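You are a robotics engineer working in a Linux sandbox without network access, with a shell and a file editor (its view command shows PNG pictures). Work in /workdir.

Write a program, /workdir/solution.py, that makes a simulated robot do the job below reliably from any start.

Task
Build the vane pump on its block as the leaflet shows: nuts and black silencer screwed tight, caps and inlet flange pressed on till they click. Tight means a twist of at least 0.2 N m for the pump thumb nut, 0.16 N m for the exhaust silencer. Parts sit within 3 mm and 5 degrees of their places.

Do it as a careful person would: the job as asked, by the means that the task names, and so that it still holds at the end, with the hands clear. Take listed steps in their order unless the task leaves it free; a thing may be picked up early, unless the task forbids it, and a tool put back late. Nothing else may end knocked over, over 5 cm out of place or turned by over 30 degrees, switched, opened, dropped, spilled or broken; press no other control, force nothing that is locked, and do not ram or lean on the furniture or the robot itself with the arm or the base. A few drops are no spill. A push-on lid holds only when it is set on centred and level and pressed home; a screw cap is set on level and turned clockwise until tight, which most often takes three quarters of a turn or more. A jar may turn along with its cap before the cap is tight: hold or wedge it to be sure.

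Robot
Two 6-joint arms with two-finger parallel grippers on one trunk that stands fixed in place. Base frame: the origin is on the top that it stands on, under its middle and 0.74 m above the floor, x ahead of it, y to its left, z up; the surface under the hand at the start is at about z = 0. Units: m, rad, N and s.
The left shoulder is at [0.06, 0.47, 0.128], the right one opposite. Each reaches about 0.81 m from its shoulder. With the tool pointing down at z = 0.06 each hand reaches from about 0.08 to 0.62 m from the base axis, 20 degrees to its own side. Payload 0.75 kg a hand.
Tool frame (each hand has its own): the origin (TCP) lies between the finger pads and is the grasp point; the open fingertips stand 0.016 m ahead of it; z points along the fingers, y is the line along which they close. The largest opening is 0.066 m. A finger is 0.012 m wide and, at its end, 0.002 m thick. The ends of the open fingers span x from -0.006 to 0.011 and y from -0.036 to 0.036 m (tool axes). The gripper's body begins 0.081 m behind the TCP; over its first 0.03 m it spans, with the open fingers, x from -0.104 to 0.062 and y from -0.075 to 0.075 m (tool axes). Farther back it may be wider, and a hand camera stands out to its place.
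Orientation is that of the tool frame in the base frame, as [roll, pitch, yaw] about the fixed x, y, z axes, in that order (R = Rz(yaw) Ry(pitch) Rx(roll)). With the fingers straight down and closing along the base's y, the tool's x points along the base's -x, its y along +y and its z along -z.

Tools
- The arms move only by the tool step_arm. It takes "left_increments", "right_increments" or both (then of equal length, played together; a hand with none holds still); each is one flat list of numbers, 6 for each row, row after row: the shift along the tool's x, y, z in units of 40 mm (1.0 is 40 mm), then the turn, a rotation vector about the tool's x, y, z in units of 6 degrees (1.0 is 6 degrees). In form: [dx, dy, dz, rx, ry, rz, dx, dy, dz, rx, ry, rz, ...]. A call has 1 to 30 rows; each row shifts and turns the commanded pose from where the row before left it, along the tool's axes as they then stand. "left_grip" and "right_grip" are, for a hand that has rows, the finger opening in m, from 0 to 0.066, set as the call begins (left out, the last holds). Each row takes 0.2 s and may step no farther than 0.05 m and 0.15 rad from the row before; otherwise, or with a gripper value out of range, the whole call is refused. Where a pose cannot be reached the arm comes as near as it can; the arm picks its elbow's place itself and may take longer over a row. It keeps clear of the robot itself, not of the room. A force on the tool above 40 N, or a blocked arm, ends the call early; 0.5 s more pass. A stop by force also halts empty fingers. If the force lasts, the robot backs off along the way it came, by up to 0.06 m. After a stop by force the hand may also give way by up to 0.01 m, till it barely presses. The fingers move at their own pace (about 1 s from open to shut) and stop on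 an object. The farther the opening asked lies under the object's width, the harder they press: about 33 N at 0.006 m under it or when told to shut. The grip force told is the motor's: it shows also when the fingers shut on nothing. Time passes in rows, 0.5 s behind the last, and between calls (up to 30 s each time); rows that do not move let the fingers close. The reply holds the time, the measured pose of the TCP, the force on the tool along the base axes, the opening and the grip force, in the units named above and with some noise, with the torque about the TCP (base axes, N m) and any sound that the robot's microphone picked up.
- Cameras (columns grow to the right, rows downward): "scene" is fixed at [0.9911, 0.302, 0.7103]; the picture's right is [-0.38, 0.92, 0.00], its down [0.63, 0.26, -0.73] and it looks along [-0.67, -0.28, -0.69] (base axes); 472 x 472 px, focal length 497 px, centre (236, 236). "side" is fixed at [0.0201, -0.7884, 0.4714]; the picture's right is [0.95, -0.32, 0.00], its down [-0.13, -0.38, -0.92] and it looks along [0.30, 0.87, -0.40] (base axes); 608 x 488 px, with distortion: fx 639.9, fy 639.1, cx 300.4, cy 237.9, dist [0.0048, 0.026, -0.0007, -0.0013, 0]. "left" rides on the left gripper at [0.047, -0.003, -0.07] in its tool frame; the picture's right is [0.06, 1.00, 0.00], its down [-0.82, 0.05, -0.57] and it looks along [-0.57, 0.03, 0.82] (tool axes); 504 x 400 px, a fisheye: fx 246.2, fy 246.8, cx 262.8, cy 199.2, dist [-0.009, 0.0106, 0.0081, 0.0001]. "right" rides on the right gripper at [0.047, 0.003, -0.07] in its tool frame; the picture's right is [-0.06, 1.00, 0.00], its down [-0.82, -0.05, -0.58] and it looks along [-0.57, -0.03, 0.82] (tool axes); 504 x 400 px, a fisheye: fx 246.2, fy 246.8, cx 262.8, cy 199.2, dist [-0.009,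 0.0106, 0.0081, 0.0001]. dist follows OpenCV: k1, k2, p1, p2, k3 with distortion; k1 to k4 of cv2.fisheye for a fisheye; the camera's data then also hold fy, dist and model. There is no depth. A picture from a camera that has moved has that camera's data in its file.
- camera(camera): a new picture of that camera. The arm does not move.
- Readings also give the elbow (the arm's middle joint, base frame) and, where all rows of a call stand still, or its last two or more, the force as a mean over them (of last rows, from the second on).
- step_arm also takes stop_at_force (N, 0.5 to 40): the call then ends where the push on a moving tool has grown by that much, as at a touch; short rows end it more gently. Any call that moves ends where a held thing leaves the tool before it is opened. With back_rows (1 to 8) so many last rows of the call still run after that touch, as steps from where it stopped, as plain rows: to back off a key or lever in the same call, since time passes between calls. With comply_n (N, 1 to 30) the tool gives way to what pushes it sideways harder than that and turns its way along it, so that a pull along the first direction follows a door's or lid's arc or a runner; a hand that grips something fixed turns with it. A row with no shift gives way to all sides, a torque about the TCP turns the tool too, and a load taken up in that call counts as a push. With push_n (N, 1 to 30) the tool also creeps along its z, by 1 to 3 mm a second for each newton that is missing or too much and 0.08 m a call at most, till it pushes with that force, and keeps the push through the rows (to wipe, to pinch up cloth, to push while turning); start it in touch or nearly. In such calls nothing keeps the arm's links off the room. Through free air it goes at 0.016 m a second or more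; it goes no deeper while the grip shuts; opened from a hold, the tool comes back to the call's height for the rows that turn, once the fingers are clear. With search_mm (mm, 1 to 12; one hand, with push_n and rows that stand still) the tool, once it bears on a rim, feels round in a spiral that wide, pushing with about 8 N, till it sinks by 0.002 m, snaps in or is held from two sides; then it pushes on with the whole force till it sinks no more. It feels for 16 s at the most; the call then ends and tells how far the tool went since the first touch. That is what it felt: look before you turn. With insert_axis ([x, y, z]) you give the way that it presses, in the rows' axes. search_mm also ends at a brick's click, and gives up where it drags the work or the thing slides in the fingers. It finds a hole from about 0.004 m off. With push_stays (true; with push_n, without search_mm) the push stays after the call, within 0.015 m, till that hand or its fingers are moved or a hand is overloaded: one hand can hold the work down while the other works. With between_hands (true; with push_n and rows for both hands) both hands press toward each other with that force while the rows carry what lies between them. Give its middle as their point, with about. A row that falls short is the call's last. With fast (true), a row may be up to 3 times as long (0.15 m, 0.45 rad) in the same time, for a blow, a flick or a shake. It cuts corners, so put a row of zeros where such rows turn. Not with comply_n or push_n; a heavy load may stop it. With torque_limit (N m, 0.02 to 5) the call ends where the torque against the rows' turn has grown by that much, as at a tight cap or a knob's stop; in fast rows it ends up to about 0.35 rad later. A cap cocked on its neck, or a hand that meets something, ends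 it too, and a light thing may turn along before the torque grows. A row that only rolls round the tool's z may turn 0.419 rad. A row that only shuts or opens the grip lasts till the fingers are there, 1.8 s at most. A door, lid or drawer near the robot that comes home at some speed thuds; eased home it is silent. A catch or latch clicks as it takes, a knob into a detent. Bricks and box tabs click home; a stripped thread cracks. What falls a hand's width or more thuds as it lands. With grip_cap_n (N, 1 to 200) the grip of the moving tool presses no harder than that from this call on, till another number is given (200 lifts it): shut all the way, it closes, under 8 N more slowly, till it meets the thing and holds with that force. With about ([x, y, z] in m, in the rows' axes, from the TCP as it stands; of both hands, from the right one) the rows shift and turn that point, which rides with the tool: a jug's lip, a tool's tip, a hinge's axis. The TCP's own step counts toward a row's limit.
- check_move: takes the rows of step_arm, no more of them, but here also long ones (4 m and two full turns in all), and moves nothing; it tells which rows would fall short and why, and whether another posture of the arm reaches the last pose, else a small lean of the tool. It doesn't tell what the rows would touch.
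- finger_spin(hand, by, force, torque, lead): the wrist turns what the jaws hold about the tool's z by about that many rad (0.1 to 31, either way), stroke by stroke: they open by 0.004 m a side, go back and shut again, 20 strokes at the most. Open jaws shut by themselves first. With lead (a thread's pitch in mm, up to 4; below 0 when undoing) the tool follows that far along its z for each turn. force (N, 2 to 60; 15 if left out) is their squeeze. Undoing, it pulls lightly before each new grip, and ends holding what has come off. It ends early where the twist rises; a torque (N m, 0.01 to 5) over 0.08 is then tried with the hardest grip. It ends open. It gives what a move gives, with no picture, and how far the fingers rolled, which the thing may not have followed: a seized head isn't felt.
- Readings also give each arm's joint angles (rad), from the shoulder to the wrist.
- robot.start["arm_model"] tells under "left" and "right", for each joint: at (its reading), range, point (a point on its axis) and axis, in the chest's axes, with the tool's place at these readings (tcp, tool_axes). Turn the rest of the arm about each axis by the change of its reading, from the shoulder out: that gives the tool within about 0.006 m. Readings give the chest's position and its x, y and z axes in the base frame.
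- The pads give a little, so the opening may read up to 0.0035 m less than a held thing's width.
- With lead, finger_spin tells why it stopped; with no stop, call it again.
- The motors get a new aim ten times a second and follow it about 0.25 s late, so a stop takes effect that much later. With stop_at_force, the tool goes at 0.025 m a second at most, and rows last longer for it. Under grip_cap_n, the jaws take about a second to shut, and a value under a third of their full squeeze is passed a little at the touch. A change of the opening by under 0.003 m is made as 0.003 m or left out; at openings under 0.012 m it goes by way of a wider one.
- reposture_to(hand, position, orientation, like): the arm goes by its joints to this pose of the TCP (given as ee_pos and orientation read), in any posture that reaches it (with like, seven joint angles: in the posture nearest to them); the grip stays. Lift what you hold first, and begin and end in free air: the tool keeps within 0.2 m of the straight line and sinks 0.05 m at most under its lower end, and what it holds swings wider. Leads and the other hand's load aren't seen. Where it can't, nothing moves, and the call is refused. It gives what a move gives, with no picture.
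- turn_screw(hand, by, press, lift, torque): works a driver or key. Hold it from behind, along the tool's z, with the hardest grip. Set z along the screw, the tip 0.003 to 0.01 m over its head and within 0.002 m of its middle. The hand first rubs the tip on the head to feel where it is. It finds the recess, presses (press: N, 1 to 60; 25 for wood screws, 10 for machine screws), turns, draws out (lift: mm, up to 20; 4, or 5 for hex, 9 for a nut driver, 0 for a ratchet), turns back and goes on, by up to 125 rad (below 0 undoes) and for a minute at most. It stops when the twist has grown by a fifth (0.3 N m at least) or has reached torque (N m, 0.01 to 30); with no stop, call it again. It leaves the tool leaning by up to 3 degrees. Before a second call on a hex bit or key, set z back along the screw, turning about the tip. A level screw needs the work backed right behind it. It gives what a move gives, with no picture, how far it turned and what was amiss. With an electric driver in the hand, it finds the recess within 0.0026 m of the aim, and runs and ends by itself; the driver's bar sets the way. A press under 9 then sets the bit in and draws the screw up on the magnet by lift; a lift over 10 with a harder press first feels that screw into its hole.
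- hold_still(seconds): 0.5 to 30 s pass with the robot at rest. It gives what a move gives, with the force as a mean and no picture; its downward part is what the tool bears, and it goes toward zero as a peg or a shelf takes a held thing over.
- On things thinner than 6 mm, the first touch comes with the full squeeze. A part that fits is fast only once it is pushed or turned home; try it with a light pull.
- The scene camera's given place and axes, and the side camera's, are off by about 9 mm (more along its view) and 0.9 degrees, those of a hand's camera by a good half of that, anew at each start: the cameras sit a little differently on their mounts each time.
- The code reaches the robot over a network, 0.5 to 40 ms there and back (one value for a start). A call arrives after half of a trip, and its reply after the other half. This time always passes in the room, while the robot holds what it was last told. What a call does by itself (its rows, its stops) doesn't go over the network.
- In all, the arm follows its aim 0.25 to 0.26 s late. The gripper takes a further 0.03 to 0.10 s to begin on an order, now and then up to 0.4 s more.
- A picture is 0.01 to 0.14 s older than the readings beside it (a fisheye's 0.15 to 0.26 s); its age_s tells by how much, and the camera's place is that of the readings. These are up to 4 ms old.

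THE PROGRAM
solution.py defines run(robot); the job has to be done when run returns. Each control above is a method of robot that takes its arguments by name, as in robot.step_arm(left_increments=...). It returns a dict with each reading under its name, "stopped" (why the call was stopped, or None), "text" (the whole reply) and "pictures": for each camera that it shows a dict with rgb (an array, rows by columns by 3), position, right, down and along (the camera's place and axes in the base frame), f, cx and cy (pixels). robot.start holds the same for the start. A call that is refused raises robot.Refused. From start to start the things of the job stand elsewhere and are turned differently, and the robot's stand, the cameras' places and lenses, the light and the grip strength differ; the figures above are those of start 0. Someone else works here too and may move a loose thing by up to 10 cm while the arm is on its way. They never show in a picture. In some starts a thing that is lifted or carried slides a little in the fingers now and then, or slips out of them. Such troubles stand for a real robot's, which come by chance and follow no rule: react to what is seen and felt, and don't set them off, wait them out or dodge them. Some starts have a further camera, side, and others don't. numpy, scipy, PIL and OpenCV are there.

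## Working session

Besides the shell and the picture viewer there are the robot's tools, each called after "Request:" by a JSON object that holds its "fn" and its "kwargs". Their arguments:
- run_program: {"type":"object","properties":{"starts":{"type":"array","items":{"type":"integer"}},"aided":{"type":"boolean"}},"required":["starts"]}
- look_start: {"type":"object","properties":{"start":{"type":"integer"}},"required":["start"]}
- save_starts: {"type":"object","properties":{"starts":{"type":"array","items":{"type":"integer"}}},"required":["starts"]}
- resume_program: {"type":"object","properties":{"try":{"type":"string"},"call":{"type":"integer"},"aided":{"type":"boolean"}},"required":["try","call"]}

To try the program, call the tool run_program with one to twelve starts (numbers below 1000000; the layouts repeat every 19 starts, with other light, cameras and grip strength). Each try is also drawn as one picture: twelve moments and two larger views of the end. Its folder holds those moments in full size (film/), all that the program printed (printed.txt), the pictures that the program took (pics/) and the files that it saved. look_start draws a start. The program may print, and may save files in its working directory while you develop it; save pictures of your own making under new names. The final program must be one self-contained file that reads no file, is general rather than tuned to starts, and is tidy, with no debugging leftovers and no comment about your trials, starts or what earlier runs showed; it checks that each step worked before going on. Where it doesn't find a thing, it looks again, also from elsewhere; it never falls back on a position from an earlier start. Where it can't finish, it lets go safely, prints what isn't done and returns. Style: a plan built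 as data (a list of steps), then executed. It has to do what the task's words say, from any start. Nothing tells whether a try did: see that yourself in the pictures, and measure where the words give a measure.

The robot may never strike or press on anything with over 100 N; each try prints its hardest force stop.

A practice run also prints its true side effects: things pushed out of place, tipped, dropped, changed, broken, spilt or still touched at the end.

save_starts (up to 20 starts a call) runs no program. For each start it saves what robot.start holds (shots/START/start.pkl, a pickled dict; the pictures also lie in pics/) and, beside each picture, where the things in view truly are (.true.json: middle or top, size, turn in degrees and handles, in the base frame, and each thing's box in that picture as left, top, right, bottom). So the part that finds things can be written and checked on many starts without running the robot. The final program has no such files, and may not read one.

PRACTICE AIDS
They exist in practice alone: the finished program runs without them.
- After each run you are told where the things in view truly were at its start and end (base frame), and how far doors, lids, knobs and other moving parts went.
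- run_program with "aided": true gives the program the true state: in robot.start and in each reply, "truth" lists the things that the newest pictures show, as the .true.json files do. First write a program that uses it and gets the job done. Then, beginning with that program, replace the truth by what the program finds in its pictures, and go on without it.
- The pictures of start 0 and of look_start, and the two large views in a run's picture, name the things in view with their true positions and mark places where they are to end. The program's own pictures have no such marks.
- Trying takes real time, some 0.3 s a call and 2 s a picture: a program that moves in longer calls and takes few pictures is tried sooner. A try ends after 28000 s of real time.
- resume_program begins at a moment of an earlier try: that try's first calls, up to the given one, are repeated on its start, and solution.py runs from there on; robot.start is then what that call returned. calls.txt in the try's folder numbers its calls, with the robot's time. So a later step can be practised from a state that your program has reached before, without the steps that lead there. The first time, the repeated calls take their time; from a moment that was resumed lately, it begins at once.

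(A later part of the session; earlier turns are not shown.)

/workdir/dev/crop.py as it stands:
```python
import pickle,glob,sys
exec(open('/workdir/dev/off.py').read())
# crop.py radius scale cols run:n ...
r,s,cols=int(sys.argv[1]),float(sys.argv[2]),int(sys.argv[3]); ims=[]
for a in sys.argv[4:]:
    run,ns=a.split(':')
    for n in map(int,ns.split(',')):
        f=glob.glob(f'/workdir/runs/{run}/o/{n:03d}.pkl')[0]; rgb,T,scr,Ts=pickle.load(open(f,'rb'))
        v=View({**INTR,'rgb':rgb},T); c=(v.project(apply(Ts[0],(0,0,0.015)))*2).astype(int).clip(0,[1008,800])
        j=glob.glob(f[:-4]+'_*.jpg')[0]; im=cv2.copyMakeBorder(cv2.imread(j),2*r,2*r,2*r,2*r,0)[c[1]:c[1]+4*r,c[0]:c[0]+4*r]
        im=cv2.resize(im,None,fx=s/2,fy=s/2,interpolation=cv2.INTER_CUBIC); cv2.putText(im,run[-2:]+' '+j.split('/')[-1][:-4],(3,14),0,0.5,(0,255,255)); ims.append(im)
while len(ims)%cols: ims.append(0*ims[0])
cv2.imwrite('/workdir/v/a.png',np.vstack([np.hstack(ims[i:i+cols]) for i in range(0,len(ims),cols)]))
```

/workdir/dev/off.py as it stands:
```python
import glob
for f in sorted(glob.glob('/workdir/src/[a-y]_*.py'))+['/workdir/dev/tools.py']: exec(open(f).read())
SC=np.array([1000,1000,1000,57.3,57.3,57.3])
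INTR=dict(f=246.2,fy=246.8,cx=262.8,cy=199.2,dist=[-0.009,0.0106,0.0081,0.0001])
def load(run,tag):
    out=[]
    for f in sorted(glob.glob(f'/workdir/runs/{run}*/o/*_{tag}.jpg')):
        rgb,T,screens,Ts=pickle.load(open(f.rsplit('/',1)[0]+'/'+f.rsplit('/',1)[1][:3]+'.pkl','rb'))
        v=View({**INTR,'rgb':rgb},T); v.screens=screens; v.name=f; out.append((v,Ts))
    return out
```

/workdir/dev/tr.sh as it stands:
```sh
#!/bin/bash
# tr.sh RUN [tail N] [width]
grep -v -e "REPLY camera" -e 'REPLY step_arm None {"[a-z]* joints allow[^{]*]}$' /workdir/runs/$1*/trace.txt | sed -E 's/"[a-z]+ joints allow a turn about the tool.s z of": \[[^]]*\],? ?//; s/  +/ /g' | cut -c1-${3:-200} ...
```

Request:
{"fn": "run_program", "kwargs": {"starts": [209,210,211,212,213,215], "aided": true}}

```text
start 209: the program ran to its end; ended at 2277 s after 1176 calls; force stops 0; side effects: none; picture: runs/034_start209/film.png
truly, at the start (base frame, m): tall rotor middle [0.231, 0.293, 0.015], turned -158.0 degrees; tall stator middle [0.141, 0.097, 0.015], turned -82.0 degrees; dividing plate middle [0.441, 0.218, 0.005], turned 93.0 degrees; short rotor middle [0.236, -0.108, 0.01], turned -94.0 degrees; short stator middle [0.48, -0.156, 0.01], turned -164.0 degrees; end plate middle [0.288, -0.252, 0.006], turned 28.0 degrees; brown vane middle [0.24, 0.104, 0.019], turned -90.0 degrees; brown vane middle [0.24, 0.068, 0.019], turned -90.0 degrees; black vane middle [0.24, 0.032, 0.014], turned -90.0 degrees; black vane middle [0.24, -0.004, 0.014], turned -90.0 degrees; pump thumb nut middle [0.388, -0.211, 0.009], turned -166.0 degrees; pump thumb nut middle [0.321, -0.16, 0.009], turned -79.0 degrees; shaft cap middle [0.41, -0.283, 0.009], turned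 -96.0 degrees; inlet flange middle [0.264, 0.212, 0.015], turned 2.0 degrees; ballast cap middle [0.643, 0.255, 0.009], turned 42.0 degrees; exhaust silencer middle [0.521, -0.073, 0.016], turned 153.0 degrees
truly, at the end (base frame, m): tall rotor middle [0.39, 0.056, 0.049], turned -90.0 degrees; tall stator middle [0.39, 0.049, 0.049], turned -90.0 degrees; dividing plate middle [0.39, 0.05, 0.069], turned -90.0 degrees; short rotor middle [0.39, 0.056, 0.084], turned -90.0 degrees; short stator middle [0.39, 0.049, 0.084], turned -90.0 degrees; end plate middle [0.39, 0.049, 0.1], turned -90.0 degrees; brown vane middle [0.375, 0.057, 0.049], turned 91.0 degrees; brown vane middle [0.405, 0.056, 0.049], turned -88.0 degrees; black vane middle [0.404, 0.056, 0.084], turned -90.0 degrees; black vane middle [0.376, 0.056, 0.084], turned 90.0 degrees; pump thumb nut middle [0.39, 0.092, 0.115], turned -16.0 degrees; pump thumb nut middle [0.39, 0.008, 0.115], turned -170.0 degrees; shaft cap middle [0.39, 0.056, 0.117], turned -80.0 degrees; inlet flange middle [0.178, 0.152, 0.015], turned -119.0 degrees; ballast cap middle [0.318, 0.05, 0.041], turned 87.0 degrees; exhaust silencer middle [0.318, -0.001, 0.052], turned -4.0 degrees
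screw the exhaust silencer: the fingers met something beside the exhaust silencer
press the inlet flange: the inlet flange isn't between the fingers
press the inlet flange: no hand can get at the inlet flange
press the inlet flange: no hand can get at the inlet flange
press the inlet flange: no hand can get at the inlet flange
press the inlet flange: no hand can get at the inlet flange
press the inlet flange: no hand can get at the inlet flange
Stopped: press the inlet flange failed 6 times
Not done: press the inlet flange

start 210: the program ran to its end; ended at 1873 s after 1012 calls; force stops 0; side effects: none; picture: runs/034_start210/film.png
truly, at the start (base frame, m): tall rotor middle [0.338, 0.205, 0.015], turned -25.0 degrees; tall stator middle [0.153, 0.325, 0.015], turned 48.0 degrees; dividing plate middle [0.389, 0.31, 0.005], turned 138.0 degrees; short rotor middle [0.184, -0.291, 0.01], turned -118.0 degrees; short stator middle [0.418, -0.181, 0.01], turned -123.0 degrees; end plate middle [0.255, -0.117, 0.006], turned 79.0 degrees; brown vane middle [0.19, 0.104, 0.019], turned -90.0 degrees; brown vane middle [0.19, 0.068, 0.019], turned -90.0 degrees; black vane middle [0.19, 0.032, 0.014], turned -90.0 degrees; black vane middle [0.19, -0.004, 0.014], turned -90.0 degrees; pump thumb nut middle [0.264, 0.191, 0.009], turned -91.0 degrees; pump thumb nut middle [0.272, -0.227, 0.009], turned -166.0 degrees; shaft cap middle [0.085, -0.063, 0.009], turned 145.0 degrees; inlet flange middle [0.457, 0.112, 0.015], turned -90.0 degrees; ballast cap middle [0.322, 0.47, 0.009], turned 139.0 degrees; exhaust silencer middle [0.457, -0.077, 0.016], turned -127.0 degrees
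truly, at the end (base frame, m): tall rotor middle [0.34, 0.056, 0.049], turned 90.0 degrees; tall stator middle [0.34, 0.05, 0.049], turned -90.0 degrees; dividing plate middle [0.34, 0.05, 0.069], turned -90.0 degrees; short rotor middle [0.34, 0.056, 0.084], turned -90.0 degrees; short stator middle [0.341, 0.05, 0.084], turned -90.0 degrees; end plate middle [0.339, 0.05, 0.1], turned -90.0 degrees; brown vane middle [0.325, 0.057, 0.049], turned 90.0 degrees; brown vane middle [0.354, 0.056, 0.049], turned -93.0 degrees; black vane middle [0.354, 0.056, 0.084], turned -90.0 degrees; black vane middle [0.326, 0.056, 0.084], turned 90.0 degrees; pump thumb nut middle [0.34, 0.008, 0.115], turned 49.0 degrees; pump thumb nut middle [0.34, 0.092, 0.115], turned -79.0 degrees; shaft cap middle [0.34, 0.056, 0.117], turned 132.0 degrees; inlet flange middle [0.268, 0.101, 0.047], turned -60.0 degrees; ballast cap middle [0.268, 0.05, 0.041], turned -71.0 degrees; exhaust silencer middle [0.268, -0.001, 0.052], turned 41.0 degrees
The pump is built.

start 211: the program ran to its end; ended at 757 s after 354 calls; force stops 0; side effects: none; picture: runs/034_start211/film.png
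truly, at the start (base frame, m): tall rotor middle [0.199, 0.229, 0.015], turned 97.0 degrees; tall stator middle [0.48, 0.061, 0.015], turned 73.0 degrees; dividing plate middle [0.351, 0.36, 0.005], turned 127.0 degrees; short rotor middle [0.177, -0.001, 0.01], turned 116.0 degrees; short stator middle [0.247, -0.143, 0.01], turned 172.0 degrees; end plate middle [0.192, -0.268, 0.006], turned 17.0 degrees; brown vane middle [0.24, 0.104, 0.019], turned -90.0 degrees; brown vane middle [0.24, 0.068, 0.019], turned -90.0 degrees; black vane middle [0.24, 0.032, 0.014], turned -90.0 degrees; black vane middle [0.24, -0.004, 0.014], turned -90.0 degrees; pump thumb nut middle [0.395, -0.273, 0.009], turned 98.0 degrees; pump thumb nut middle [0.438, -0.366, 0.009], turned -109.0 degrees; shaft cap middle [0.342, -0.162, 0.009], turned 133.0 degrees; inlet flange middle [0.408, 0.254, 0.015], turned -82.0 degrees; ballast cap middle [0.53, 0.326, 0.009], turned -80.0 degrees; exhaust silencer middle [0.458, -0.103, 0.016], turned 122.0 degrees
truly, at the end (base frame, m): tall rotor middle [0.39, 0.056, 0.049], turned -94.0 degrees; tall stator middle [0.39, 0.049, 0.049], turned -90.0 degrees; dividing plate middle [0.391, 0.05, 0.069], turned -90.0 degrees; short rotor middle [0.39, 0.055, 0.084], turned 90.0 degrees; short stator middle [0.39, 0.05, 0.084], turned -90.0 degrees; end plate middle [0.192, -0.268, 0.006], turned 17.0 degrees; brown vane middle [0.374, 0.057, 0.049], turned 89.0 degrees; brown vane middle [0.405, 0.055, 0.049], turned -94.0 degrees; black vane middle [0.24, 0.032, 0.014], turned -90.0 degrees; black vane middle [0.24, -0.004, 0.014], turned -90.0 degrees; pump thumb nut middle [0.395, -0.273, 0.009], turned 98.0 degrees; pump thumb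 nut middle [0.438, -0.366, 0.009], turned -109.0 degrees; shaft cap middle [0.342, -0.162, 0.009], turned 133.0 degrees; inlet flange middle [0.408, 0.254, 0.015], turned -82.0 degrees; ballast cap middle [0.53, 0.326, 0.009], turned -80.0 degrees; exhaust silencer middle [0.458, -0.103, 0.016], turned 122.0 degrees
stack the black vane: no hand can get at the black vane
stack the black vane: no hand can get at the black vane
stack the black vane: no hand can get at the black vane
stack the black vane: no hand can get at the black vane
stack the black vane: no hand can get at the black vane
stack the black vane: no hand can get at the black vane
Stopped: stack the black vane failed 6 times
Not done: stack the black vane; stack the black vane; stack the end plate; screw the pump thumb nut; screw the pump thumb nut; screw the exhaust silencer; press the shaft cap; press the ballast cap; press the inlet flange

start 212: the program ran to its end; ended at 1858 s after 990 calls; force stops 0; side effects: none; picture: runs/034_start212/film.png
truly, at the start (base frame, m): tall rotor middle [0.387, -0.05, 0.015], turned 57.0 degrees; tall stator middle [0.188, 0.248, 0.015], turned 98.0 degrees; dividing plate middle [0.316, 0.224, 0.005], turned -87.0 degrees; short rotor middle [0.29, -0.113, 0.01], turned -161.0 degrees; short stator middle [0.128, -0.29, 0.01], turned -147.0 degrees; end plate middle [0.158, -0.164, 0.006], turned 17.0 degrees; brown vane middle [0.14, 0.104, 0.019], turned -90.0 degrees; brown vane middle [0.14, 0.068, 0.019], turned -90.0 degrees; black vane middle [0.14, 0.032, 0.014], turned -90.0 degrees; black vane middle [0.14, -0.004, 0.014], turned -90.0 degrees; pump thumb nut middle [0.307, -0.312, 0.009], turned 92.0 degrees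; pump thumb nut middle [0.381, 0.143, 0.009], turned -89.0 degrees; shaft cap middle [0.331, -0.165, 0.009], turned -169.0 degrees; inlet flange middle [0.5, 0.322, 0.015], turned 78.0 degrees; ballast cap middle [0.357, 0.349, 0.009], turned -145.0 degrees; exhaust silencer middle [0.391, 0.067, 0.016], turned 178.0 degrees
truly, at the end (base frame, m): tall rotor middle [0.29, 0.056, 0.049], turned 89.0 degrees; tall stator middle [0.29, 0.049, 0.049], turned -90.0 degrees; dividing plate middle [0.29, 0.05, 0.069], turned -90.0 degrees; short rotor middle [0.29, 0.056, 0.084], turned -90.0 degrees; short stator middle [0.29, 0.05, 0.084], turned -90.0 degrees; end plate middle [0.29, 0.05, 0.1], turned -90.0 degrees; brown vane middle [0.276, 0.057, 0.049], turned 87.0 degrees; brown vane middle [0.304, 0.056, 0.049], turned -90.0 degrees; black vane middle [0.304, 0.055, 0.084], turned -90.0 degrees; black vane middle [0.276, 0.056, 0.084], turned 89.0 degrees; pump thumb nut middle [0.29, 0.092, 0.115], turned -60.0 degrees; pump thumb nut middle [0.29, 0.008, 0.115], turned -26.0 degrees; shaft cap middle [0.29, 0.056, 0.117], turned -125.0 degrees; inlet flange middle [0.218, 0.101, 0.047], turned -26.0 degrees; ballast cap middle [0.218, 0.05, 0.041], turned 36.0 degrees; exhaust silencer middle [0.218, -0.001, 0.052], turned -103.0 degrees
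The pump is built.

start 213: the program ran to its end; ended at 2744 s after 1326 calls; force stops 0; side effects: none; picture: runs/034_start213/film.png
truly, at the start (base frame, m): tall rotor middle [0.341, 0.439, 0.015], turned 65.0 degrees; tall stator middle [0.059, 0.146, 0.015], turned 145.0 degrees; dividing plate middle [0.501, 0.431, 0.005], turned -137.0 degrees; short rotor middle [0.114, -0.02, 0.01], turned -89.0 degrees; short stator middle [0.307, -0.176, 0.01], turned -72.0 degrees; end plate middle [0.506, -0.215, 0.006], turned -65.0 degrees; brown vane middle [0.19, 0.154, 0.019], turned -90.0 degrees; brown vane middle [0.19, 0.118, 0.019], turned -90.0 degrees; black vane middle [0.19, 0.082, 0.014], turned -90.0 degrees; black vane middle [0.19, 0.046, 0.014], turned -90.0 degrees; pump thumb nut middle [0.448, 0.258, 0.009], turned 104.0 degrees; pump thumb nut middle [0.288, -0.064, 0.009], turned 72.0 degrees; shaft cap middle [0.395, -0.214, 0.009], turned -124.0 degrees; inlet flange middle [0.33, 0.284, 0.015], turned -82.0 degrees; ballast cap middle [0.116, 0.236, 0.009], turned 150.0 degrees; exhaust silencer middle [0.262, 0.264, 0.016], turned 44.0 degrees
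truly, at the end (base frame, m): tall rotor middle [0.34, 0.106, 0.049], turned 90.0 degrees; tall stator middle [0.34, 0.1, 0.049], turned -90.0 degrees; dividing plate middle [0.34, 0.101, 0.069], turned -90.0 degrees; short rotor middle [0.34, 0.106, 0.084], turned -91.0 degrees; short stator middle [0.34, 0.099, 0.084], turned -90.0 degrees; end plate middle [0.34, 0.1, 0.1], turned -90.0 degrees; brown vane middle [0.326, 0.105, 0.049], turned 91.0 degrees; brown vane middle [0.354, 0.105, 0.049], turned -90.0 degrees; black vane middle [0.354, 0.106, 0.084], turned -90.0 degrees; black vane middle [0.326, 0.106, 0.084], turned 90.0 degrees; pump thumb nut middle [0.34, 0.142, 0.115], turned 79.0 degrees; pump thumb nut middle [0.34, 0.058, 0.115], turned -178.0 degrees; shaft cap middle [0.34, 0.106, 0.117], turned -106.0 degrees; inlet flange middle [0.268, 0.151, 0.047], turned -90.0 degrees; ballast cap middle [0.268, 0.1, 0.041], turned -134.0 degrees; exhaust silencer middle [0.268, 0.049, 0.052], turned 67.0 degrees
screw the pump thumb nut: the pump thumb nut isn't between the fingers
screw the pump thumb nut: the pump thumb nut isn't between the fingers
press the inlet flange: the inlet flange didn't click
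The pump is built.

start 215: the program ran to its end; ended at 2634 s after 1444 calls; force stops 1, the hardest at 40 N; side effects: none; picture: runs/034_start215/film.png
truly, at the start (base frame, m): tall rotor middle [0.505, 0.303, 0.015], turned -35.0 degrees; tall stator middle [0.163, 0.299, 0.015], turned 162.0 degrees; dividing plate middle [0.329, 0.271, 0.005], turned -113.0 degrees; short rotor middle [0.298, -0.132, 0.01], turned 119.0 degrees; short stator middle [0.113, 0.038, 0.01], turned 106.0 degrees; end plate middle [0.123, -0.175, 0.006], turned 51.0 degrees; brown vane middle [0.19, 0.104, 0.019], turned -90.0 degrees; brown vane middle [0.19, 0.068, 0.019], turned -90.0 degrees; black vane middle [0.19, 0.032, 0.014], turned -90.0 degrees; black vane middle [0.19, -0.004, 0.014], turned -90.0 degrees; pump thumb nut middle [0.37, -0.121, 0.009], turned 90.0 degrees; pump thumb nut middle [0.282, -0.241, 0.009], turned -122.0 degrees; shaft cap middle [0.441, -0.245, 0.009], turned -29.0 degrees; inlet flange middle [0.472, 0.167, 0.015], turned -124.0 degrees; ballast cap middle [0.228, 0.099, 0.009], turned 38.0 degrees; exhaust silencer middle [0.334, 0.424, 0.016], turned -99.0 degrees
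truly, at the end (base frame, m): tall rotor middle [0.34, 0.056, 0.049], turned 91.0 degrees; tall stator middle [0.34, 0.05, 0.049], turned -90.0 degrees; dividing plate middle [0.34, 0.051, 0.069], turned -90.0 degrees; short rotor middle [0.34, 0.056, 0.084], turned 89.0 degrees; short stator middle [0.34, 0.051, 0.084], turned -90.0 degrees; end plate middle [0.341, 0.05, 0.1], turned -90.0 degrees; brown vane middle [0.356, 0.056, 0.049], turned -89.0 degrees; brown vane middle [0.325, 0.056, 0.049], turned 91.0 degrees; black vane middle [0.354, 0.056, 0.084], turned -90.0 degrees; black vane middle [0.325, 0.057, 0.084], turned 90.0 degrees; pump thumb nut middle [0.34, 0.008, 0.115], turned -150.0 degrees; pump thumb nut middle [0.34, 0.092, 0.115], turned -27.0 degrees; shaft cap middle [0.34, 0.056, 0.117], turned 6.0 degrees; inlet flange middle [0.268, 0.101, 0.047], turned -122.0 degrees; ballast cap middle [0.268, 0.05, 0.041], turned 10.0 degrees; exhaust silencer middle [0.268, -0.001, 0.052], turned 22.0 degrees
stack the brown vane: the brown vane won't go in
stack the brown vane: the brown vane won't go in
stack the brown vane: the brown vane isn't between the fingers
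The pump is built.
```

```bash
cd /workdir && cat > dev/around.sh <<'E'
#!/bin/bash
# around.sh RUN pattern before after [width] [max]
dev/tr.sh $1 5000 ${5:-160} | grep -v CHECKP | grep -m${6:-1} -B$3 -A$4 -- "$2"
E
chmod +x dev/around.sh; dev/around.sh 034_start209 "fingers met" 12 14; echo ------; dev/around.sh 034_start209 "===== 15" 0 40 ; echo -----; dev/around.sh 034_start211 "===== 7" 3 30
```

```text
[859] shut 0.0246 33.2 [0. 0.37 0.4 ]
[860] turned 0.34 [ 15.7 -18.7 2.8] 0.025 [ 0.13 -0.09 -1.32]
[863] settle 0 [0.61 1.17 1.32]
[864] shut 0.0243 32.8 [0.3 0.47 1.34]
[865] turned 0.532 [ 15.6 -19.2 7.3] 0.0246 [ 0.7 -1.11 -0. ]
[870] block 0.71 152 [ 0.24 0.27 -0.37 0.2 0.07 0.02] 229
[870] inspect pump thumb nut 0.69 0.99 16 [-0.09 0.26 0.81 -0.04 -0.02 0. ] [11.2 10.5 7.4] False 230
[870] ===== 12 screw the exhaust silencer 1628.7
[870] route exhaust silencer ['right 23/23 (0.8,0.2) [ 0.21 -0.07]', 'right 45/45 (0.8,0.8) [ 0.22 -0.16]', 'right 0/0 (0.0,0.0) [ 0.32 -0. ]']
[876] refit exhaust silencer 0.76 0.97 [-1.92 -1.45 -0.24 -0.16 -0. 0.01] 231
[878] refit exhaust silencer 0.74 0.97 [ 2.23 0.19 -0.08 -0.42 0.42 -0. ] 232
[882] settle 3 [1.73 0.84 7.37]
[882] TROUBLE the fingers met something beside the exhaust silencer
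[883] route exhaust silencer ['right 22/23 (0.7,0.2) [ 0.21 -0.07]', 'right 45/45 (0.8,0.8) [ 0.22 -0.16]', 'right 0/0 (0.0,0.0) [ 0.32 -0. ]']
[887] refit exhaust silencer 0.71 0.98 [-6.45 1.51 1.21 0.32 -0.28 -0. ] 233
[887] seek exhaust silencer 0.7406406955992026 [509.73 -65.35 20.89 21.33 87.86 -21.44]
[887] MOVED
[887] route exhaust silencer ['right 23/23 (0.8,0.2) [ 0.21 -0.07]', 'right 45/45 (0.8,0.8) [ 0.22 -0.16]', 'right 0/0 (0.0,0.0) [ 0.32 -0. ]']
[891] refit exhaust silencer 0.75 0.98 [ 5.1 -2.68 -1.54 0.06 0.13 0.01] 234
[891] seek exhaust silencer 0.748799736616829 [507.24 -67.22 15.4 21.23 88.16 -21.24]
[891] MOVED
[891] route exhaust silencer ['right 23/23 (0.7,0.2) [ 0.21 -0.07]', 'right 45/45 (0.8,0.8) [ 0.22 -0.16]', 'right 0/0 (0.0,0.0) [ 0.32 -0. ]']
[895] refit exhaust silencer 0.76 0.98 [-0.66 1.02 0.29 -0.03 -0.05 -0. ] 235
[897] refit exhaust silencer 0.73 0.97 [-0.11 0.14 -0.05 0.16 0.39 -0. ] 236
[901] settle 3 [ 0.21 -0.01 1.83]
[904] held 30.6 27.9 0.71 0.84 [ 1.06 0.19 0.83 -0.05 0.27 -0.1 ] 237
[908] held 30.6 26.5 0.68 0.84 [ 0.07 -0.03 0.01 0.02 0.27 0.17] 238
------
[1155] ===== 15 press the inlet flange 2224.6
[1155] route inlet flange ['left 0/0 (0.0,0.0) [0.32 0.1 ]']
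[1160] refit inlet flange 0.73 0.98 [ 0.17 -1.03 -0.48 -0.08 -0.03 0. ] 296
[1162] refit inlet flange 0.53 0.98 [ 0.1 0.06 0.24 0.16 0.15 -0. ] 297
[1166] settle 3 [ 0.9 -0.23 -0.15]
[1169] held 29.0 13.2 0.58 0.85 [ 0.83 0.76 -2.12 0.06 0.06 0. ] 298
[1170] REPLY step_arm stopped in row 6 (left hand): the held thing left the tool; the commanded pose is now the measured one {'stopped in row 6 (left hand)': 't
[1170] STOP stopped in row 6 (left hand): the held thing left the tool; the commanded pose is now the [ 0.6 -2. 2.3] [ 0.88 -0.06 1.8 0.01 1.42 -0.1 ]
[1171] TROUBLE the inlet flange isn't between the fingers
[1175] seek inlet flange 0.6822211877239018 [184.18 151.04 29.88 -0.01 179.99 -0.22]
[1175] TROUBLE no hand can get at the inlet flange
[1175] TROUBLE no hand can get at the inlet flange
[1175] TROUBLE no hand can get at the inlet flange
[1175] TROUBLE no hand can get at the inlet flange
[1175] TROUBLE no hand can get at the inlet flange
-----
[341] block 0.81 104 [-0.21 -0.88 -0.97 -0.12 0.29 -0.05] 86
[341] inspect short stator 0.78 0.8 52 [-0.56 0.59 0.06 0.24 -0.01 0.18] [40.6 40.5 40.2 28.7 10. 7.3 4.5 3.6 3.6 3.2] True 87
[341] rotor 0.96 [29.25 5.61 74.79 0.01 0.01 0.05]
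[341] ===== 7 stack the black vane 714.5
[341] route black vane ['left 0/0 (0.3,0.7) [0.41 0.06]']
[347] refit black vane 0.57 0.77 [ 0.26 -0. 0.04 -0. 0.02 0.34] 88
[349] refit black vane 0.41 0.77 [ 0.03 0.55 0.36 -0.01 0.04 -0.12] 89
[353] seek black vane 0.5715300916591289 [ 251.37 123.94 6.5 127.02 0.53 -127.03]
[353] MOVED
[353] TROUBLE no hand can get at the black vane
[353] TROUBLE no hand can get at the black vane
[353] TROUBLE no hand can get at the black vane
[353] TROUBLE no hand can get at the black vane
[353] TROUBLE no hand can get at the black vane
[353] TROUBLE no hand can get at the black vane
```

```bash
cd /workdir && python3 dev/crop.py 50 3.2 5 034_start209:231,232,233,236,296,297,298 034_start211:88,89; dev/around.sh 034_start213 "isn't between" 14 14 150 2; echo; dev/around.sh 034_start213 "===== 15" 0 60
```

```text
[563] settle 0 [-0.6 0.11 2.05]
[564] shut 0.0248 32.9 [-0.3 0.09 3.64]
[565] turned 0.414 [ 10.8 -20.6 6.9] 0.0248 [ 0.63 -4.16 1.54]
[570] block 0.84 108 [ 0.63 0.09 -0.15 0.08 0.14 -0.09] 143
[570] inspect pump thumb nut 0.81 0.96 18 [-0.09 0.15 0.13 -0.04 -0.01 -0. ] [14.7 13.8 9.2] True 144
[570] ===== 11 screw the pump thumb nut 1095.9
[570] route pump thumb nut ['left 0/0 (0.1,0.1) [0.34 0.15]']
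[574] refit pump thumb nut 0.84 0.99 [-0.55 0.13 0.27 -0.02 0.03 -0. ] 145
[576] refit pump thumb nut 0.94 0.99 [ 0.29 -0.05 0.76 0.03 -0. 0. ] 146
[578] settle 1 [-0.3 -0.68 1.21]
[581] held 24.3 16.4 0.91 0.69 [ 0. -0.16 -0.25 -0.28 0.02 0. ] 147
[581] arc 45.0 -45.0
[582] REPLY step_arm stopped in row 6 (left hand): the held thing left the tool; the commanded pose is now the measured one {'stopped in row 6 (left h
[582] STOP stopped in row 6 (left hand): the held thing left the tool; the commanded pose is now the [ 3.9 -2. 1.5] [ 0.53 0.26 1.38 -0.03 1.46 -1.16]
[583] TROUBLE the pump thumb nut isn't between the fingers
[590] seek pump thumb nut 0.6001280998541257 [472.7 156.91 12.59 -23.79 87.71 23.8 ]
[591] route pump thumb nut ['left 22/23 (0.5,0.3) [ 0.21 -0.04]', 'right 52/37 (1.2,0.6) [ 0.22 -0.04]', 'left 0/0 (0.0,0.1) [0.34 0.15]']
[596] refit pump thumb nut 0.4 0.97 [-1.04 -3.13 4.71 -0.13 0.05 0.01] 148
[671] seek pump thumb nut 0.5991269377218134 [ 646.77 -374.28 0.04 -0. -0.01 0. ]
[671] MOVED
[671] route pump thumb nut ['right 8/8 (0.2,0.1) [0.12 0.1 ]', 'left 0/0 (0.0,0.1) [0.34 0.15]']
[677] refit pump thumb nut 0.39 1.0 [-1.12 1.28 0.75 0.07 -0.02 0. ] 149
[747] seek pump thumb nut 0.5837346863210374 [473.23 157.1 12.48 25.59 87.3 -25.61]
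[747] MOVED
[747] route pump thumb nut ['left 23/23 (0.8,0.3) [ 0.21 -0.04]', 'right 52/37 (1.2,0.6) [ 0.22 -0.04]', 'left 0/0 (0.0,0.1) [0.34 0.15]']
[752] refit pump thumb nut 0.48 0.97 [-1.03 0.57 0.33 1.89 0. -0. ] 150
[754] refit pump thumb nut 0.45 0.96 [ 0.92 -1.38 0.43 0.31 0.01 0.02] 151
[757] settle 2 [ 0.27 -0.42 1.39]
[760] held 26.2 11.5 0.55 0.75 [ 0.79 -0.25 -0.26 0.04 -0.02 0.12] 152
--
[776] refit pump thumb nut 0.52 0.84 [-2.42 2.21 0.99 -1.07 -0.04 -0.01] 154
[778] refit pump thumb nut 0.48 1.0 [-0.29 0.21 -0.33 -0.01 -0.07 -0. ] 155
[780] settle 1 [ 0.5 -0.56 -0.33]
[783] held 26.0 9.4 0.59 0.93 [ 0.64 0.34 -0.97 0.18 -0. 0.12] 156
[786] held 26.0 8.8 0.52 0.99 [ 0. 0.09 0.15 0.02 -0.01 0.01] 157
[792] route pump thumb nut ['left 0/0 (0.0,0.1) [0.34 0.15]']
[799] refit pump thumb nut 0.52 0.99 [ 0.45 -1.45 -0.04 -0.04 -0.02 0. ] 158
[801] refit pump thumb nut 0.4 0.99 [ 0.03 0.02 0.09 -0.04 0.01 0. ] 159
[801] seek pump thumb nut 0.5232458967911344 [219.21 -41.63 -0.28 0. 0.04 0. ]
[801] MOVED
[801] route pump thumb nut ['left 0/0 (0.0,0.1) [0.34 0.15]']
[805] refit pump thumb nut 0.52 0.98 [ 0.13 0.21 -0.42 -0.04 0.04 -0. ] 160
[807] refit pump thumb nut 0.5 0.98 [-0. -0.25 0.37 0.01 0.05 0. ] 161
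[810] settle 2 [ 0.77 -0.26 -0.17]
[811] TROUBLE the pump thumb nut isn't between the fingers
[816] seek pump thumb nut 0.7673528941991061 [ 230.68 -40.62 12.39 122.63 9.65 -122.57]
[816] route pump thumb nut ['left 0/0 (0.1,0.0) [0.11 0. ]', 'left 52/38 (1.2,0.6) [0.12 0.1 ]', 'left 0/0 (0.0,0.1) [0.34 0.15]']
[822] refit pump thumb nut 0.76 0.97 [-1.66 -1.29 0.93 -4.24 0.01 0. ] 162
[824] refit pump thumb nut 0.81 0.95 [-0.53 -1.17 0.36 -0.69 -0.06 0.01] 163
[828] settle 3 [ 1.25 0.31 -1.36]
[831] held 24.3 15.8 0.79 0.71 [-0.11 -0.05 0.75 -0. -0. -0.01] 164
[835] held 24.3 12.8 0.64 0.71 [ 0.03 0.01 0.02 -0. -0.08 -0.03] 165
[841] route pump thumb nut ['left 52/38 (1.2,0.6) [0.12 0.1 ]', 'left 0/0 (0.0,0.1) [0.34 0.15]']
[847] refit pump thumb nut 0.68 0.8 [-2.3 0.12 0.96 -0.1 0.01 -0. ] 166
[849] refit pump thumb nut 0.76 0.98 [-0.26 0.3 0.17 -0.03 0.01 -0. ] 167
[852] settle 2 [ 0.08 0.95 -0.49]
[855] held 24.5 13.5 0.77 0.76 [ 0.41 -1. 0.26 -0.14 -0.03 -0.14] 168
[858] held 24.5 14.1 0.8 0.76 [ 0.04 -0.02 0.16 0.03 0.05 0.01] 169
[864] route pump thumb nut ['left 0/0 (0.0,0.1) [0.34 0.15]']

[1264] ===== 15 press the inlet flange 2645.7
[1264] route inlet flange ['left 0/0 (0.0,0.0) [0.26 0.15]']
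[1269] refit inlet flange 0.76 0.97 [-0. 0. 0.44 0.01 0.06 -0. ] 252
[1271] refit inlet flange 0.73 0.99 [-0.16 -0.02 -0.03 0.06 0.1 -0. ] 253
[1273] settle 1 [ 0.14 0.65 -0.21]
[1276] held 28.5 11.6 0.53 0.81 [ 0.92 0.63 -1.63 -0.09 -0.07 -0. ] 254
[1278] held 28.5 13.7 0.62 0.81 [ 0.05 0.1 0.15 0.02 -0.15 0. ] 255
[1278] block 0.69 95 [ 0.58 0.02 0.96 -0.04 0.11 -0.06] 256
[1280] settle 2 [ 0.31 0.11 -1.09]
[1281] held 28.5 13.1 0.59 0.81 [-0.04 -0.25 0.16 -0.04 0.06 -0.01] 257
[1281] block 0.69 95 [ 0.64 -0.08 0.53 0.02 0.13 0.02] 258
[1281] settle 0 [ 0.18 0.08 -0.91]
[1282] lower 39 [ 0.66 -0.25 -0.83] [ 1.3 -0.2 4.2]
[1283] lower 31 [ 0.67 -1.51 3. ] [ 1.1 -2.1 13.4]
[1284] held 28.3 17.6 0.68 0.86 [ 1.07 -0.13 -1.19 0.05 6.92 -0.01] 259
[1284] block 0.68 87 [ 0.14 -0.74 0.79 0.02 0.12 -0.05] 260
[1284] INSERTED [-2.48 1.35 -1.8 3.27 5.9 0.02]
[1285] pressed 0.005 [ 4. -6.6 8.8] [ 1.31 -0.99 2.92]
[1286] pressed 0.009 [-4.3 6.9 17.7] [ 1.45 -2.42 -0.53]
[1287] pressed 0.013 [-0.7 1.3 20.2] [ 2.59 -3.44 -3.16]
[1288] pressed 0.017 [-0.5 1.9 13.7] [ 2.4 -3.1 -12.01]
[1293] block 0.69 127 [ 0.3 -0.05 0.63 -0.02 0.07 -0.06] 261
[1293] inspect inlet flange 0.67 0.97 17 [-0.35 0.4 1.82 -0.03 0.03 0. ] [11.7 13.8 13.3 2.3] True 262
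[1293] TROUBLE the inlet flange didn't click
[1294] route inlet flange ['left 0/0 (0.0,0.0) [0.26 0.15]']
[1298] refit inlet flange 0.58 0.98 [ 0.71 -0.11 1.41 0.06 0.04 0. ] 263
[1300] refit inlet flange 0.74 0.97 [-0.56 0.33 0.31 -0.03 -0.12 0. ] 264
[1304] settle 3 [ 1.1 0.86 -1.18]
[1307] held 28.3 14.3 0.62 0.82 [-0.58 1.08 0.23 0.09 -0.13 -0. ] 265
[1309] held 28.3 11.6 0.51 0.82 [ 0.02 0.09 0.11 -0.09 -0.02 0. ] 266
[1309] block 0.73 98 [ 0.36 -0.34 0.87 0.07 0.17 -0.01] 267
[1311] settle 2 [ 1.21 -0.29 1.74]
[1312] held 28.3 11.9 0.52 0.82 [-0.14 0.15 -0.03 0.11 -0.1 0. ] 268
[1312] block 0.7 95 [ 0.33 -0.4 0.66 -0.05 0.24 -0.08] 269
[1314] settle 2 [0.49 0.81 0.53]
[1315] lower 40 [ 0.39 0.84 -0.4 ] [ 1.5 -0.2 6.4]
[1316] lower 32 [ 1. -0.02 2.67] [ 1.5 -1.6 12. ]
[1317] held 28.3 14.0 0.78 0.65 [ 0.09 -0. 0.23 -0.16 0.01 0. ] 270
[1317] block 0.72 92 [-0.07 -1.43 0.68 -0.05 0.06 -0.31] 271
[1317] INSERTED [ 0.97 0.83 -3.35 0.16 -0.09 0.24]
[1318] pressed 0.005 [ 0.3 -1. 16.6] [ 1.45 -0.62 0.48]
[1319] pressed 0.009 [ 0.7 -0.3 19.3] [ 1.44 -1.78 -2.21]
[1320] REPLY step_arm None {'heard': 'snap'}
[1320] pressed 0.013 snap [-1.7 3.3 16.6] [ 1.15 -1.41 -5.55]
[1325] block 0.72 125 [ 0.45 -0.22 0.79 -0. 0.19 -0.08] 272
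[1325] inspect inlet flange 0.63 1.0 16 [-0.35 0.11 0.74 -0.02 -0.04 -0. ] [10.2 13. 11.6 3.3] True 273
```

View /workdir/v/a.png

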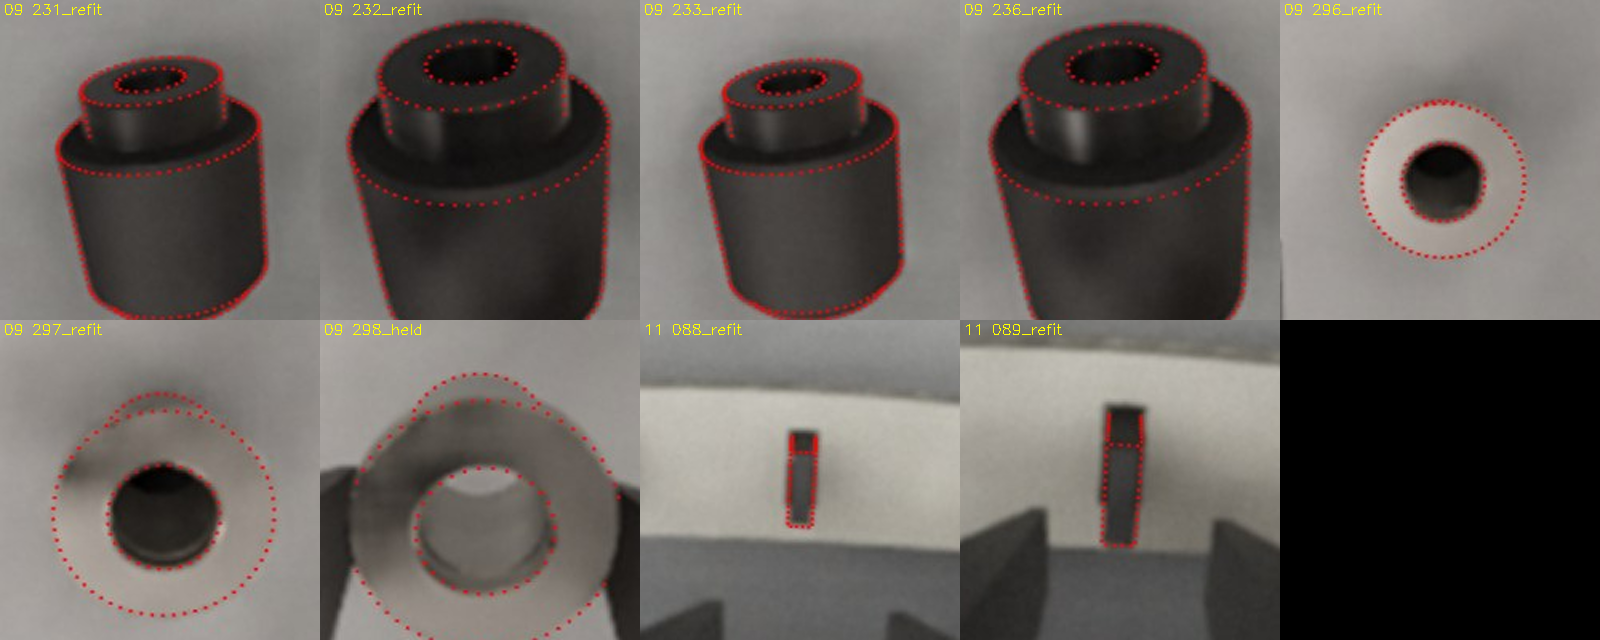

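```bash
cd /workdir && python3 dev/crop.py 50 2.6 6 034_start213:148,149,150,151,152,153,154,155,156,157,158,159,160,161,162,163,164,166; dev/tr.sh 034_start215 3000 140 | sed -n '/===== 2/,/===== 4/p' | grep -v -e CHECK -e settle -e lower | awk '/INSERTED/||/TROUBLE/||/route/||/=====/||/seek/||/inspect/||/refit/||/STOP/||/rotor/||(/held/&&$5>0.1)' | head -90
```

```text
[144] ===== 2 stack the brown vane 330.6
[144] route brown vane ['left 8/8 (0.1,0.7) [0.35 0.06]']
[150] refit brown vane 0.7 0.7 [ 0.32 0.02 -0.06 0.02 0.02 -0.18] 23
[152] refit brown vane 0.57 0.82 [ 0.02 -0.26 0.18 -0. 0.02 0.15] 24
[158] held 2.8 4.2 0.75 0.36 [-0.12 -0.04 -0.37 -0.06 0.12 0.08] 25
[168] INSERTED [ 0.82 0.27 15.74 -0.43 -0.34 -0.01]
[175] INSERTED [ 1.58 -0.36 14.47 -0.35 -0.36 0.13]
[181] INSERTED [ 3.87 -0.79 12.5 -0.42 -0.88 -0.16]
[187] INSERTED [ 4.23 0.39 15.01 -0.47 -0.67 0.33]
[189] held 2.8 0.5 0.49 0.04 [ 0.08 -0. 0.03 -0. -0.01 -0. ] 44
[194] INSERTED [ 4.73 -0.29 11.61 -0.83 -1.21 0.21]
[196] held 2.8 0.3 0.31 0.04 [-0.03 0. -0.01 0. 0. 0. ] 48
[200] INSERTED [ 4.29 3.88 14.77 -0.05 -0.89 0.35]
[202] held 2.8 0.9 0.53 0.09 [ 0.16 0.13 0.05 -0. -0.01 0.05] 52
[206] INSERTED [ 4.05 4.16 14.73 -0.3 -0.61 0.35]
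[208] held 2.8 1.0 0.61 0.09 [ 0.03 0.13 -0. -0. 0. 0.05] 56
[213] INSERTED [ 4.04 2.58 14.61 -0.68 -0.69 0.34]
[215] held 2.8 0.3 0.35 0.04 [-0.08 0. -0.03 0. 0.01 0. ] 60
[220] INSERTED [ 4.25 0.22 11.42 -0.58 -0.59 0.35]
[227] INSERTED [ 4.22 0.26 11.42 -0.89 -1.09 0.27]
[234] INSERTED [ 3.86 3.58 14.51 -0.58 -0.74 0.42]
[236] held 2.8 2.2 0.73 0.11 [ 1.63 0.01 0.04 0. -0.18 0. ] 72
[241] INSERTED [ 3.69 -0.86 10.33 -0.34 -0.43 -0.06]
[243] held 2.8 1.6 0.53 0.11 [ 0.02 0.01 -0.01 -0. -0. 0. ] 76
[248] INSERTED [ 4.25 0.15 9.9 -1.04 -1.11 0.35]
[254] INSERTED [ 3.77 2.51 12.97 -0.33 -0.43 -0.01]
[256] held 2.8 2.5 0.72 0.15 [ 0.01 0. -0.01 -0. 0. 0. ] 84
[261] INSERTED [ 5.16 0.27 7.29 -0.4 -0.58 0.4 ]
[263] held 2.8 1.7 0.55 0.11 [-0.03 0. -0.02 -0. 0. 0. ] 88
[267] INSERTED [ 5.09 5.05 11.81 -0.29 -1.01 0.53]
[268] TROUBLE the brown vane won't go in
[272] held 2.8 4.8 0.58 0.47 [ 0.11 0.05 0.02 -0.13 0.02 0.02] 92
[279] route brown vane ['left 8/8 (0.1,0.7) [0.35 0.06]']
[284] refit brown vane 0.77 0.7 [ 0.58 0.07 -0.03 0.01 0.01 -0.54] 93
[286] refit brown vane 0.6 0.82 [ 0.25 -0.28 0.17 0. 0.03 0.11] 94
[291] held 2.8 4.2 0.76 0.36 [ 0.29 -0.5 0.25 0.03 -0.01 -0.36] 95
[301] INSERTED [-1.37 -0.52 16.06 -0.63 -0.15 0.12]
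[308] INSERTED [-1.93 -0.07 16.04 -0.81 -0.08 -0.02]
[315] INSERTED [-0.38 0.39 15.38 -0.71 -0.28 0.36]
[322] INSERTED [-1.15 -1.97 15.88 -0.65 -0.19 0.02]
[329] INSERTED [-2.17 -1.55 15.8 -0.74 -0.22 0.14]
[336] INSERTED [-1.49 -1.23 15.8 -1.02 -0.24 -0.04]
[343] INSERTED [-2.45 0.4 15.38 -0.63 0.09 0. ]
[350] INSERTED [ 1.06 0.39 13.72 -0.76 -0.28 0.29]
[357] INSERTED [ 3.07 0.16 11.89 -0.51 -0.35 0.05]
[364] INSERTED [ 2.75 0.14 11.88 -0.72 -0.9 0.34]
[370] INSERTED [ 2.34 3.08 14.41 -0.58 -0.45 0.5 ]
[377] INSERTED [ 2.96 0.09 11.41 -0.53 -0.31 0.03]
[384] INSERTED [ 3.12 1.57 11.28 -0.95 -0.81 0.29]
[391] INSERTED [ 3.44 1.67 10.79 -0.54 -0.36 -0.02]
[398] INSERTED [ 4.33 0.75 9.91 -0.32 -0.49 0.32]
[404] INSERTED [ 4.04 4.88 13.35 -0.07 -0.68 0.46]
[405] TROUBLE the brown vane won't go in
[409] held 2.8 8.5 0.83 0.52 [ 3.23 -0.11 2.24 -0.2 7.04 -0.15] 162
[416] route brown vane ['left 8/8 (0.0,0.7) [0.35 0.06]']
[420] refit brown vane 0.89 1.0 [-2.7 -0.61 -0.19 -0.04 -0.01 0.46] 163
[422] refit brown vane 0.9 1.0 [ 0.24 -0.67 -0.13 -0.04 0.01 0.11] 164
[427] held 2.8 4.7 0.88 0.36 [ 0.11 0.71 0.52 -0.13 -0.01 0.16] 165
[430] held 2.8 1.0 0.98 0.04 [-0.07 -0.01 -0.03 0.1 0. 0.04] 166
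[439] INSERTED [-0.5 0.41 -3.48 0.11 0.06 -0.26]
[444] inspect brown vane 0.9 0.35 3 [ 0.32 0.75 0.35 -0.04 0.02 0.31] [2.4] True 173
[446] inspect brown vane 0.52 1.0 4 [ 0.54 0.7 0.04 -0.04 0.03 0.18] [2.2] True 175
[446] rotor 0.94 [29.04 5.65 34.83 -0.02 -0.02 0.86]
[446] ===== 3 stack the brown vane 756.0
[446] route brown vane ['left 8/8 (0.0,0.7) [0.32 0.06]']
[451] refit brown vane 0.76 1.0 [-3.46 -0.85 -0.18 0.09 -0.03 0.09] 176
[453] refit brown vane 0.63 1.0 [-1.12 0.57 -0.56 0.24 -0.03 0.21] 177
[456] TROUBLE the brown vane isn't between the fingers
[461] seek brown vane 0.8785238956662444 [119.8 150.36 6.44 68.95 69.49 -68.91]
[462] route brown vane ['left 0/0 (0.8,0.7) [0.21 0.21]', 'left 45/45 (5.8,0.9) [0.12 0.14]', 'left 8/8 (0.1,0.7) [0.32 0.06]']
[467] refit brown vane 0.92 1.0 [-0.12 -1.04 -0.7 0.18 0. 0.01] 178
[469] refit brown vane 0.83 1.0 [-0.71 -0.73 1.12 0.32 -0. -0.03] 179
[475] held 2.8 10.1 0.9 0.69 [ 0.57 0.06 0.69 -0.04 0.04 0.13] 180
[478] held 2.8 9.9 0.89 0.7 [ 0.13 -0.05 0.03 0.03 -0.03 -0.14] 181
[484] route brown vane ['left 45/45 (5.8,0.9) [0.12 0.14]', 'left 8/8 (0.1,0.7) [0.32 0.06]']
[490] refit brown vane 0.95 1.0 [-0.1 0.45 -0.63 0.17 0.04 -0.01] 182
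[492] refit brown vane 0.84 1.0 [ 0.28 -0.42 -0.94 -0.34 0.02 -0.1 ] 183
[497] held 2.8 3.7 0.93 0.15 [-0.47 0.14 0. 0.01 -0. -0.18] 184
[501] held 2.8 3.4 0.85 0.15 [-0.02 0. 0.02 0. 0.06 -0. ] 185
[507] route brown vane ['left 8/8 (0.1,0.7) [0.32 0.06]']
[513] refit brown vane 0.9 1.0 [ 0.89 0.67 -0.17 -0.01 -0. 0.48] 186
[515] refit brown vane 0.91 1.0 [-1.01 0.06 -0.2 0.02 0.04 -0.07] 187
[521] held 2.8 4.7 0.85 0.36 [ 0.28 0.06 0.44 -0.02 0. -0.1 ] 188
[525] held 2.8 1.0 0.68 0.08 [-0.31 0.02 -0.13 0.03 0.03 0.03] 189
[533] INSERTED [-1.92 0.97 15.02 0.42 0.6 0.13]
[542] INSERTED [ 0.78 -0.41 -2.08 0.11 -0.17 -0.04]
[547] inspect brown vane 0.77 0.38 2 [ 0.14 0.41 -0.21 -0.02 0.01 -0.14] [1.8] True 200
[551] inspect brown vane 0.74 1.0 6 [ 0.53 0.53 0.04 -0.03 0.03 -0.2 ] [4.4] True 202
[551] rotor 0.92 [29.08 5.62 34.94 -0.02 -0.02 1.34]
[551] ===== 4 stack the dividing plate 991.9
```

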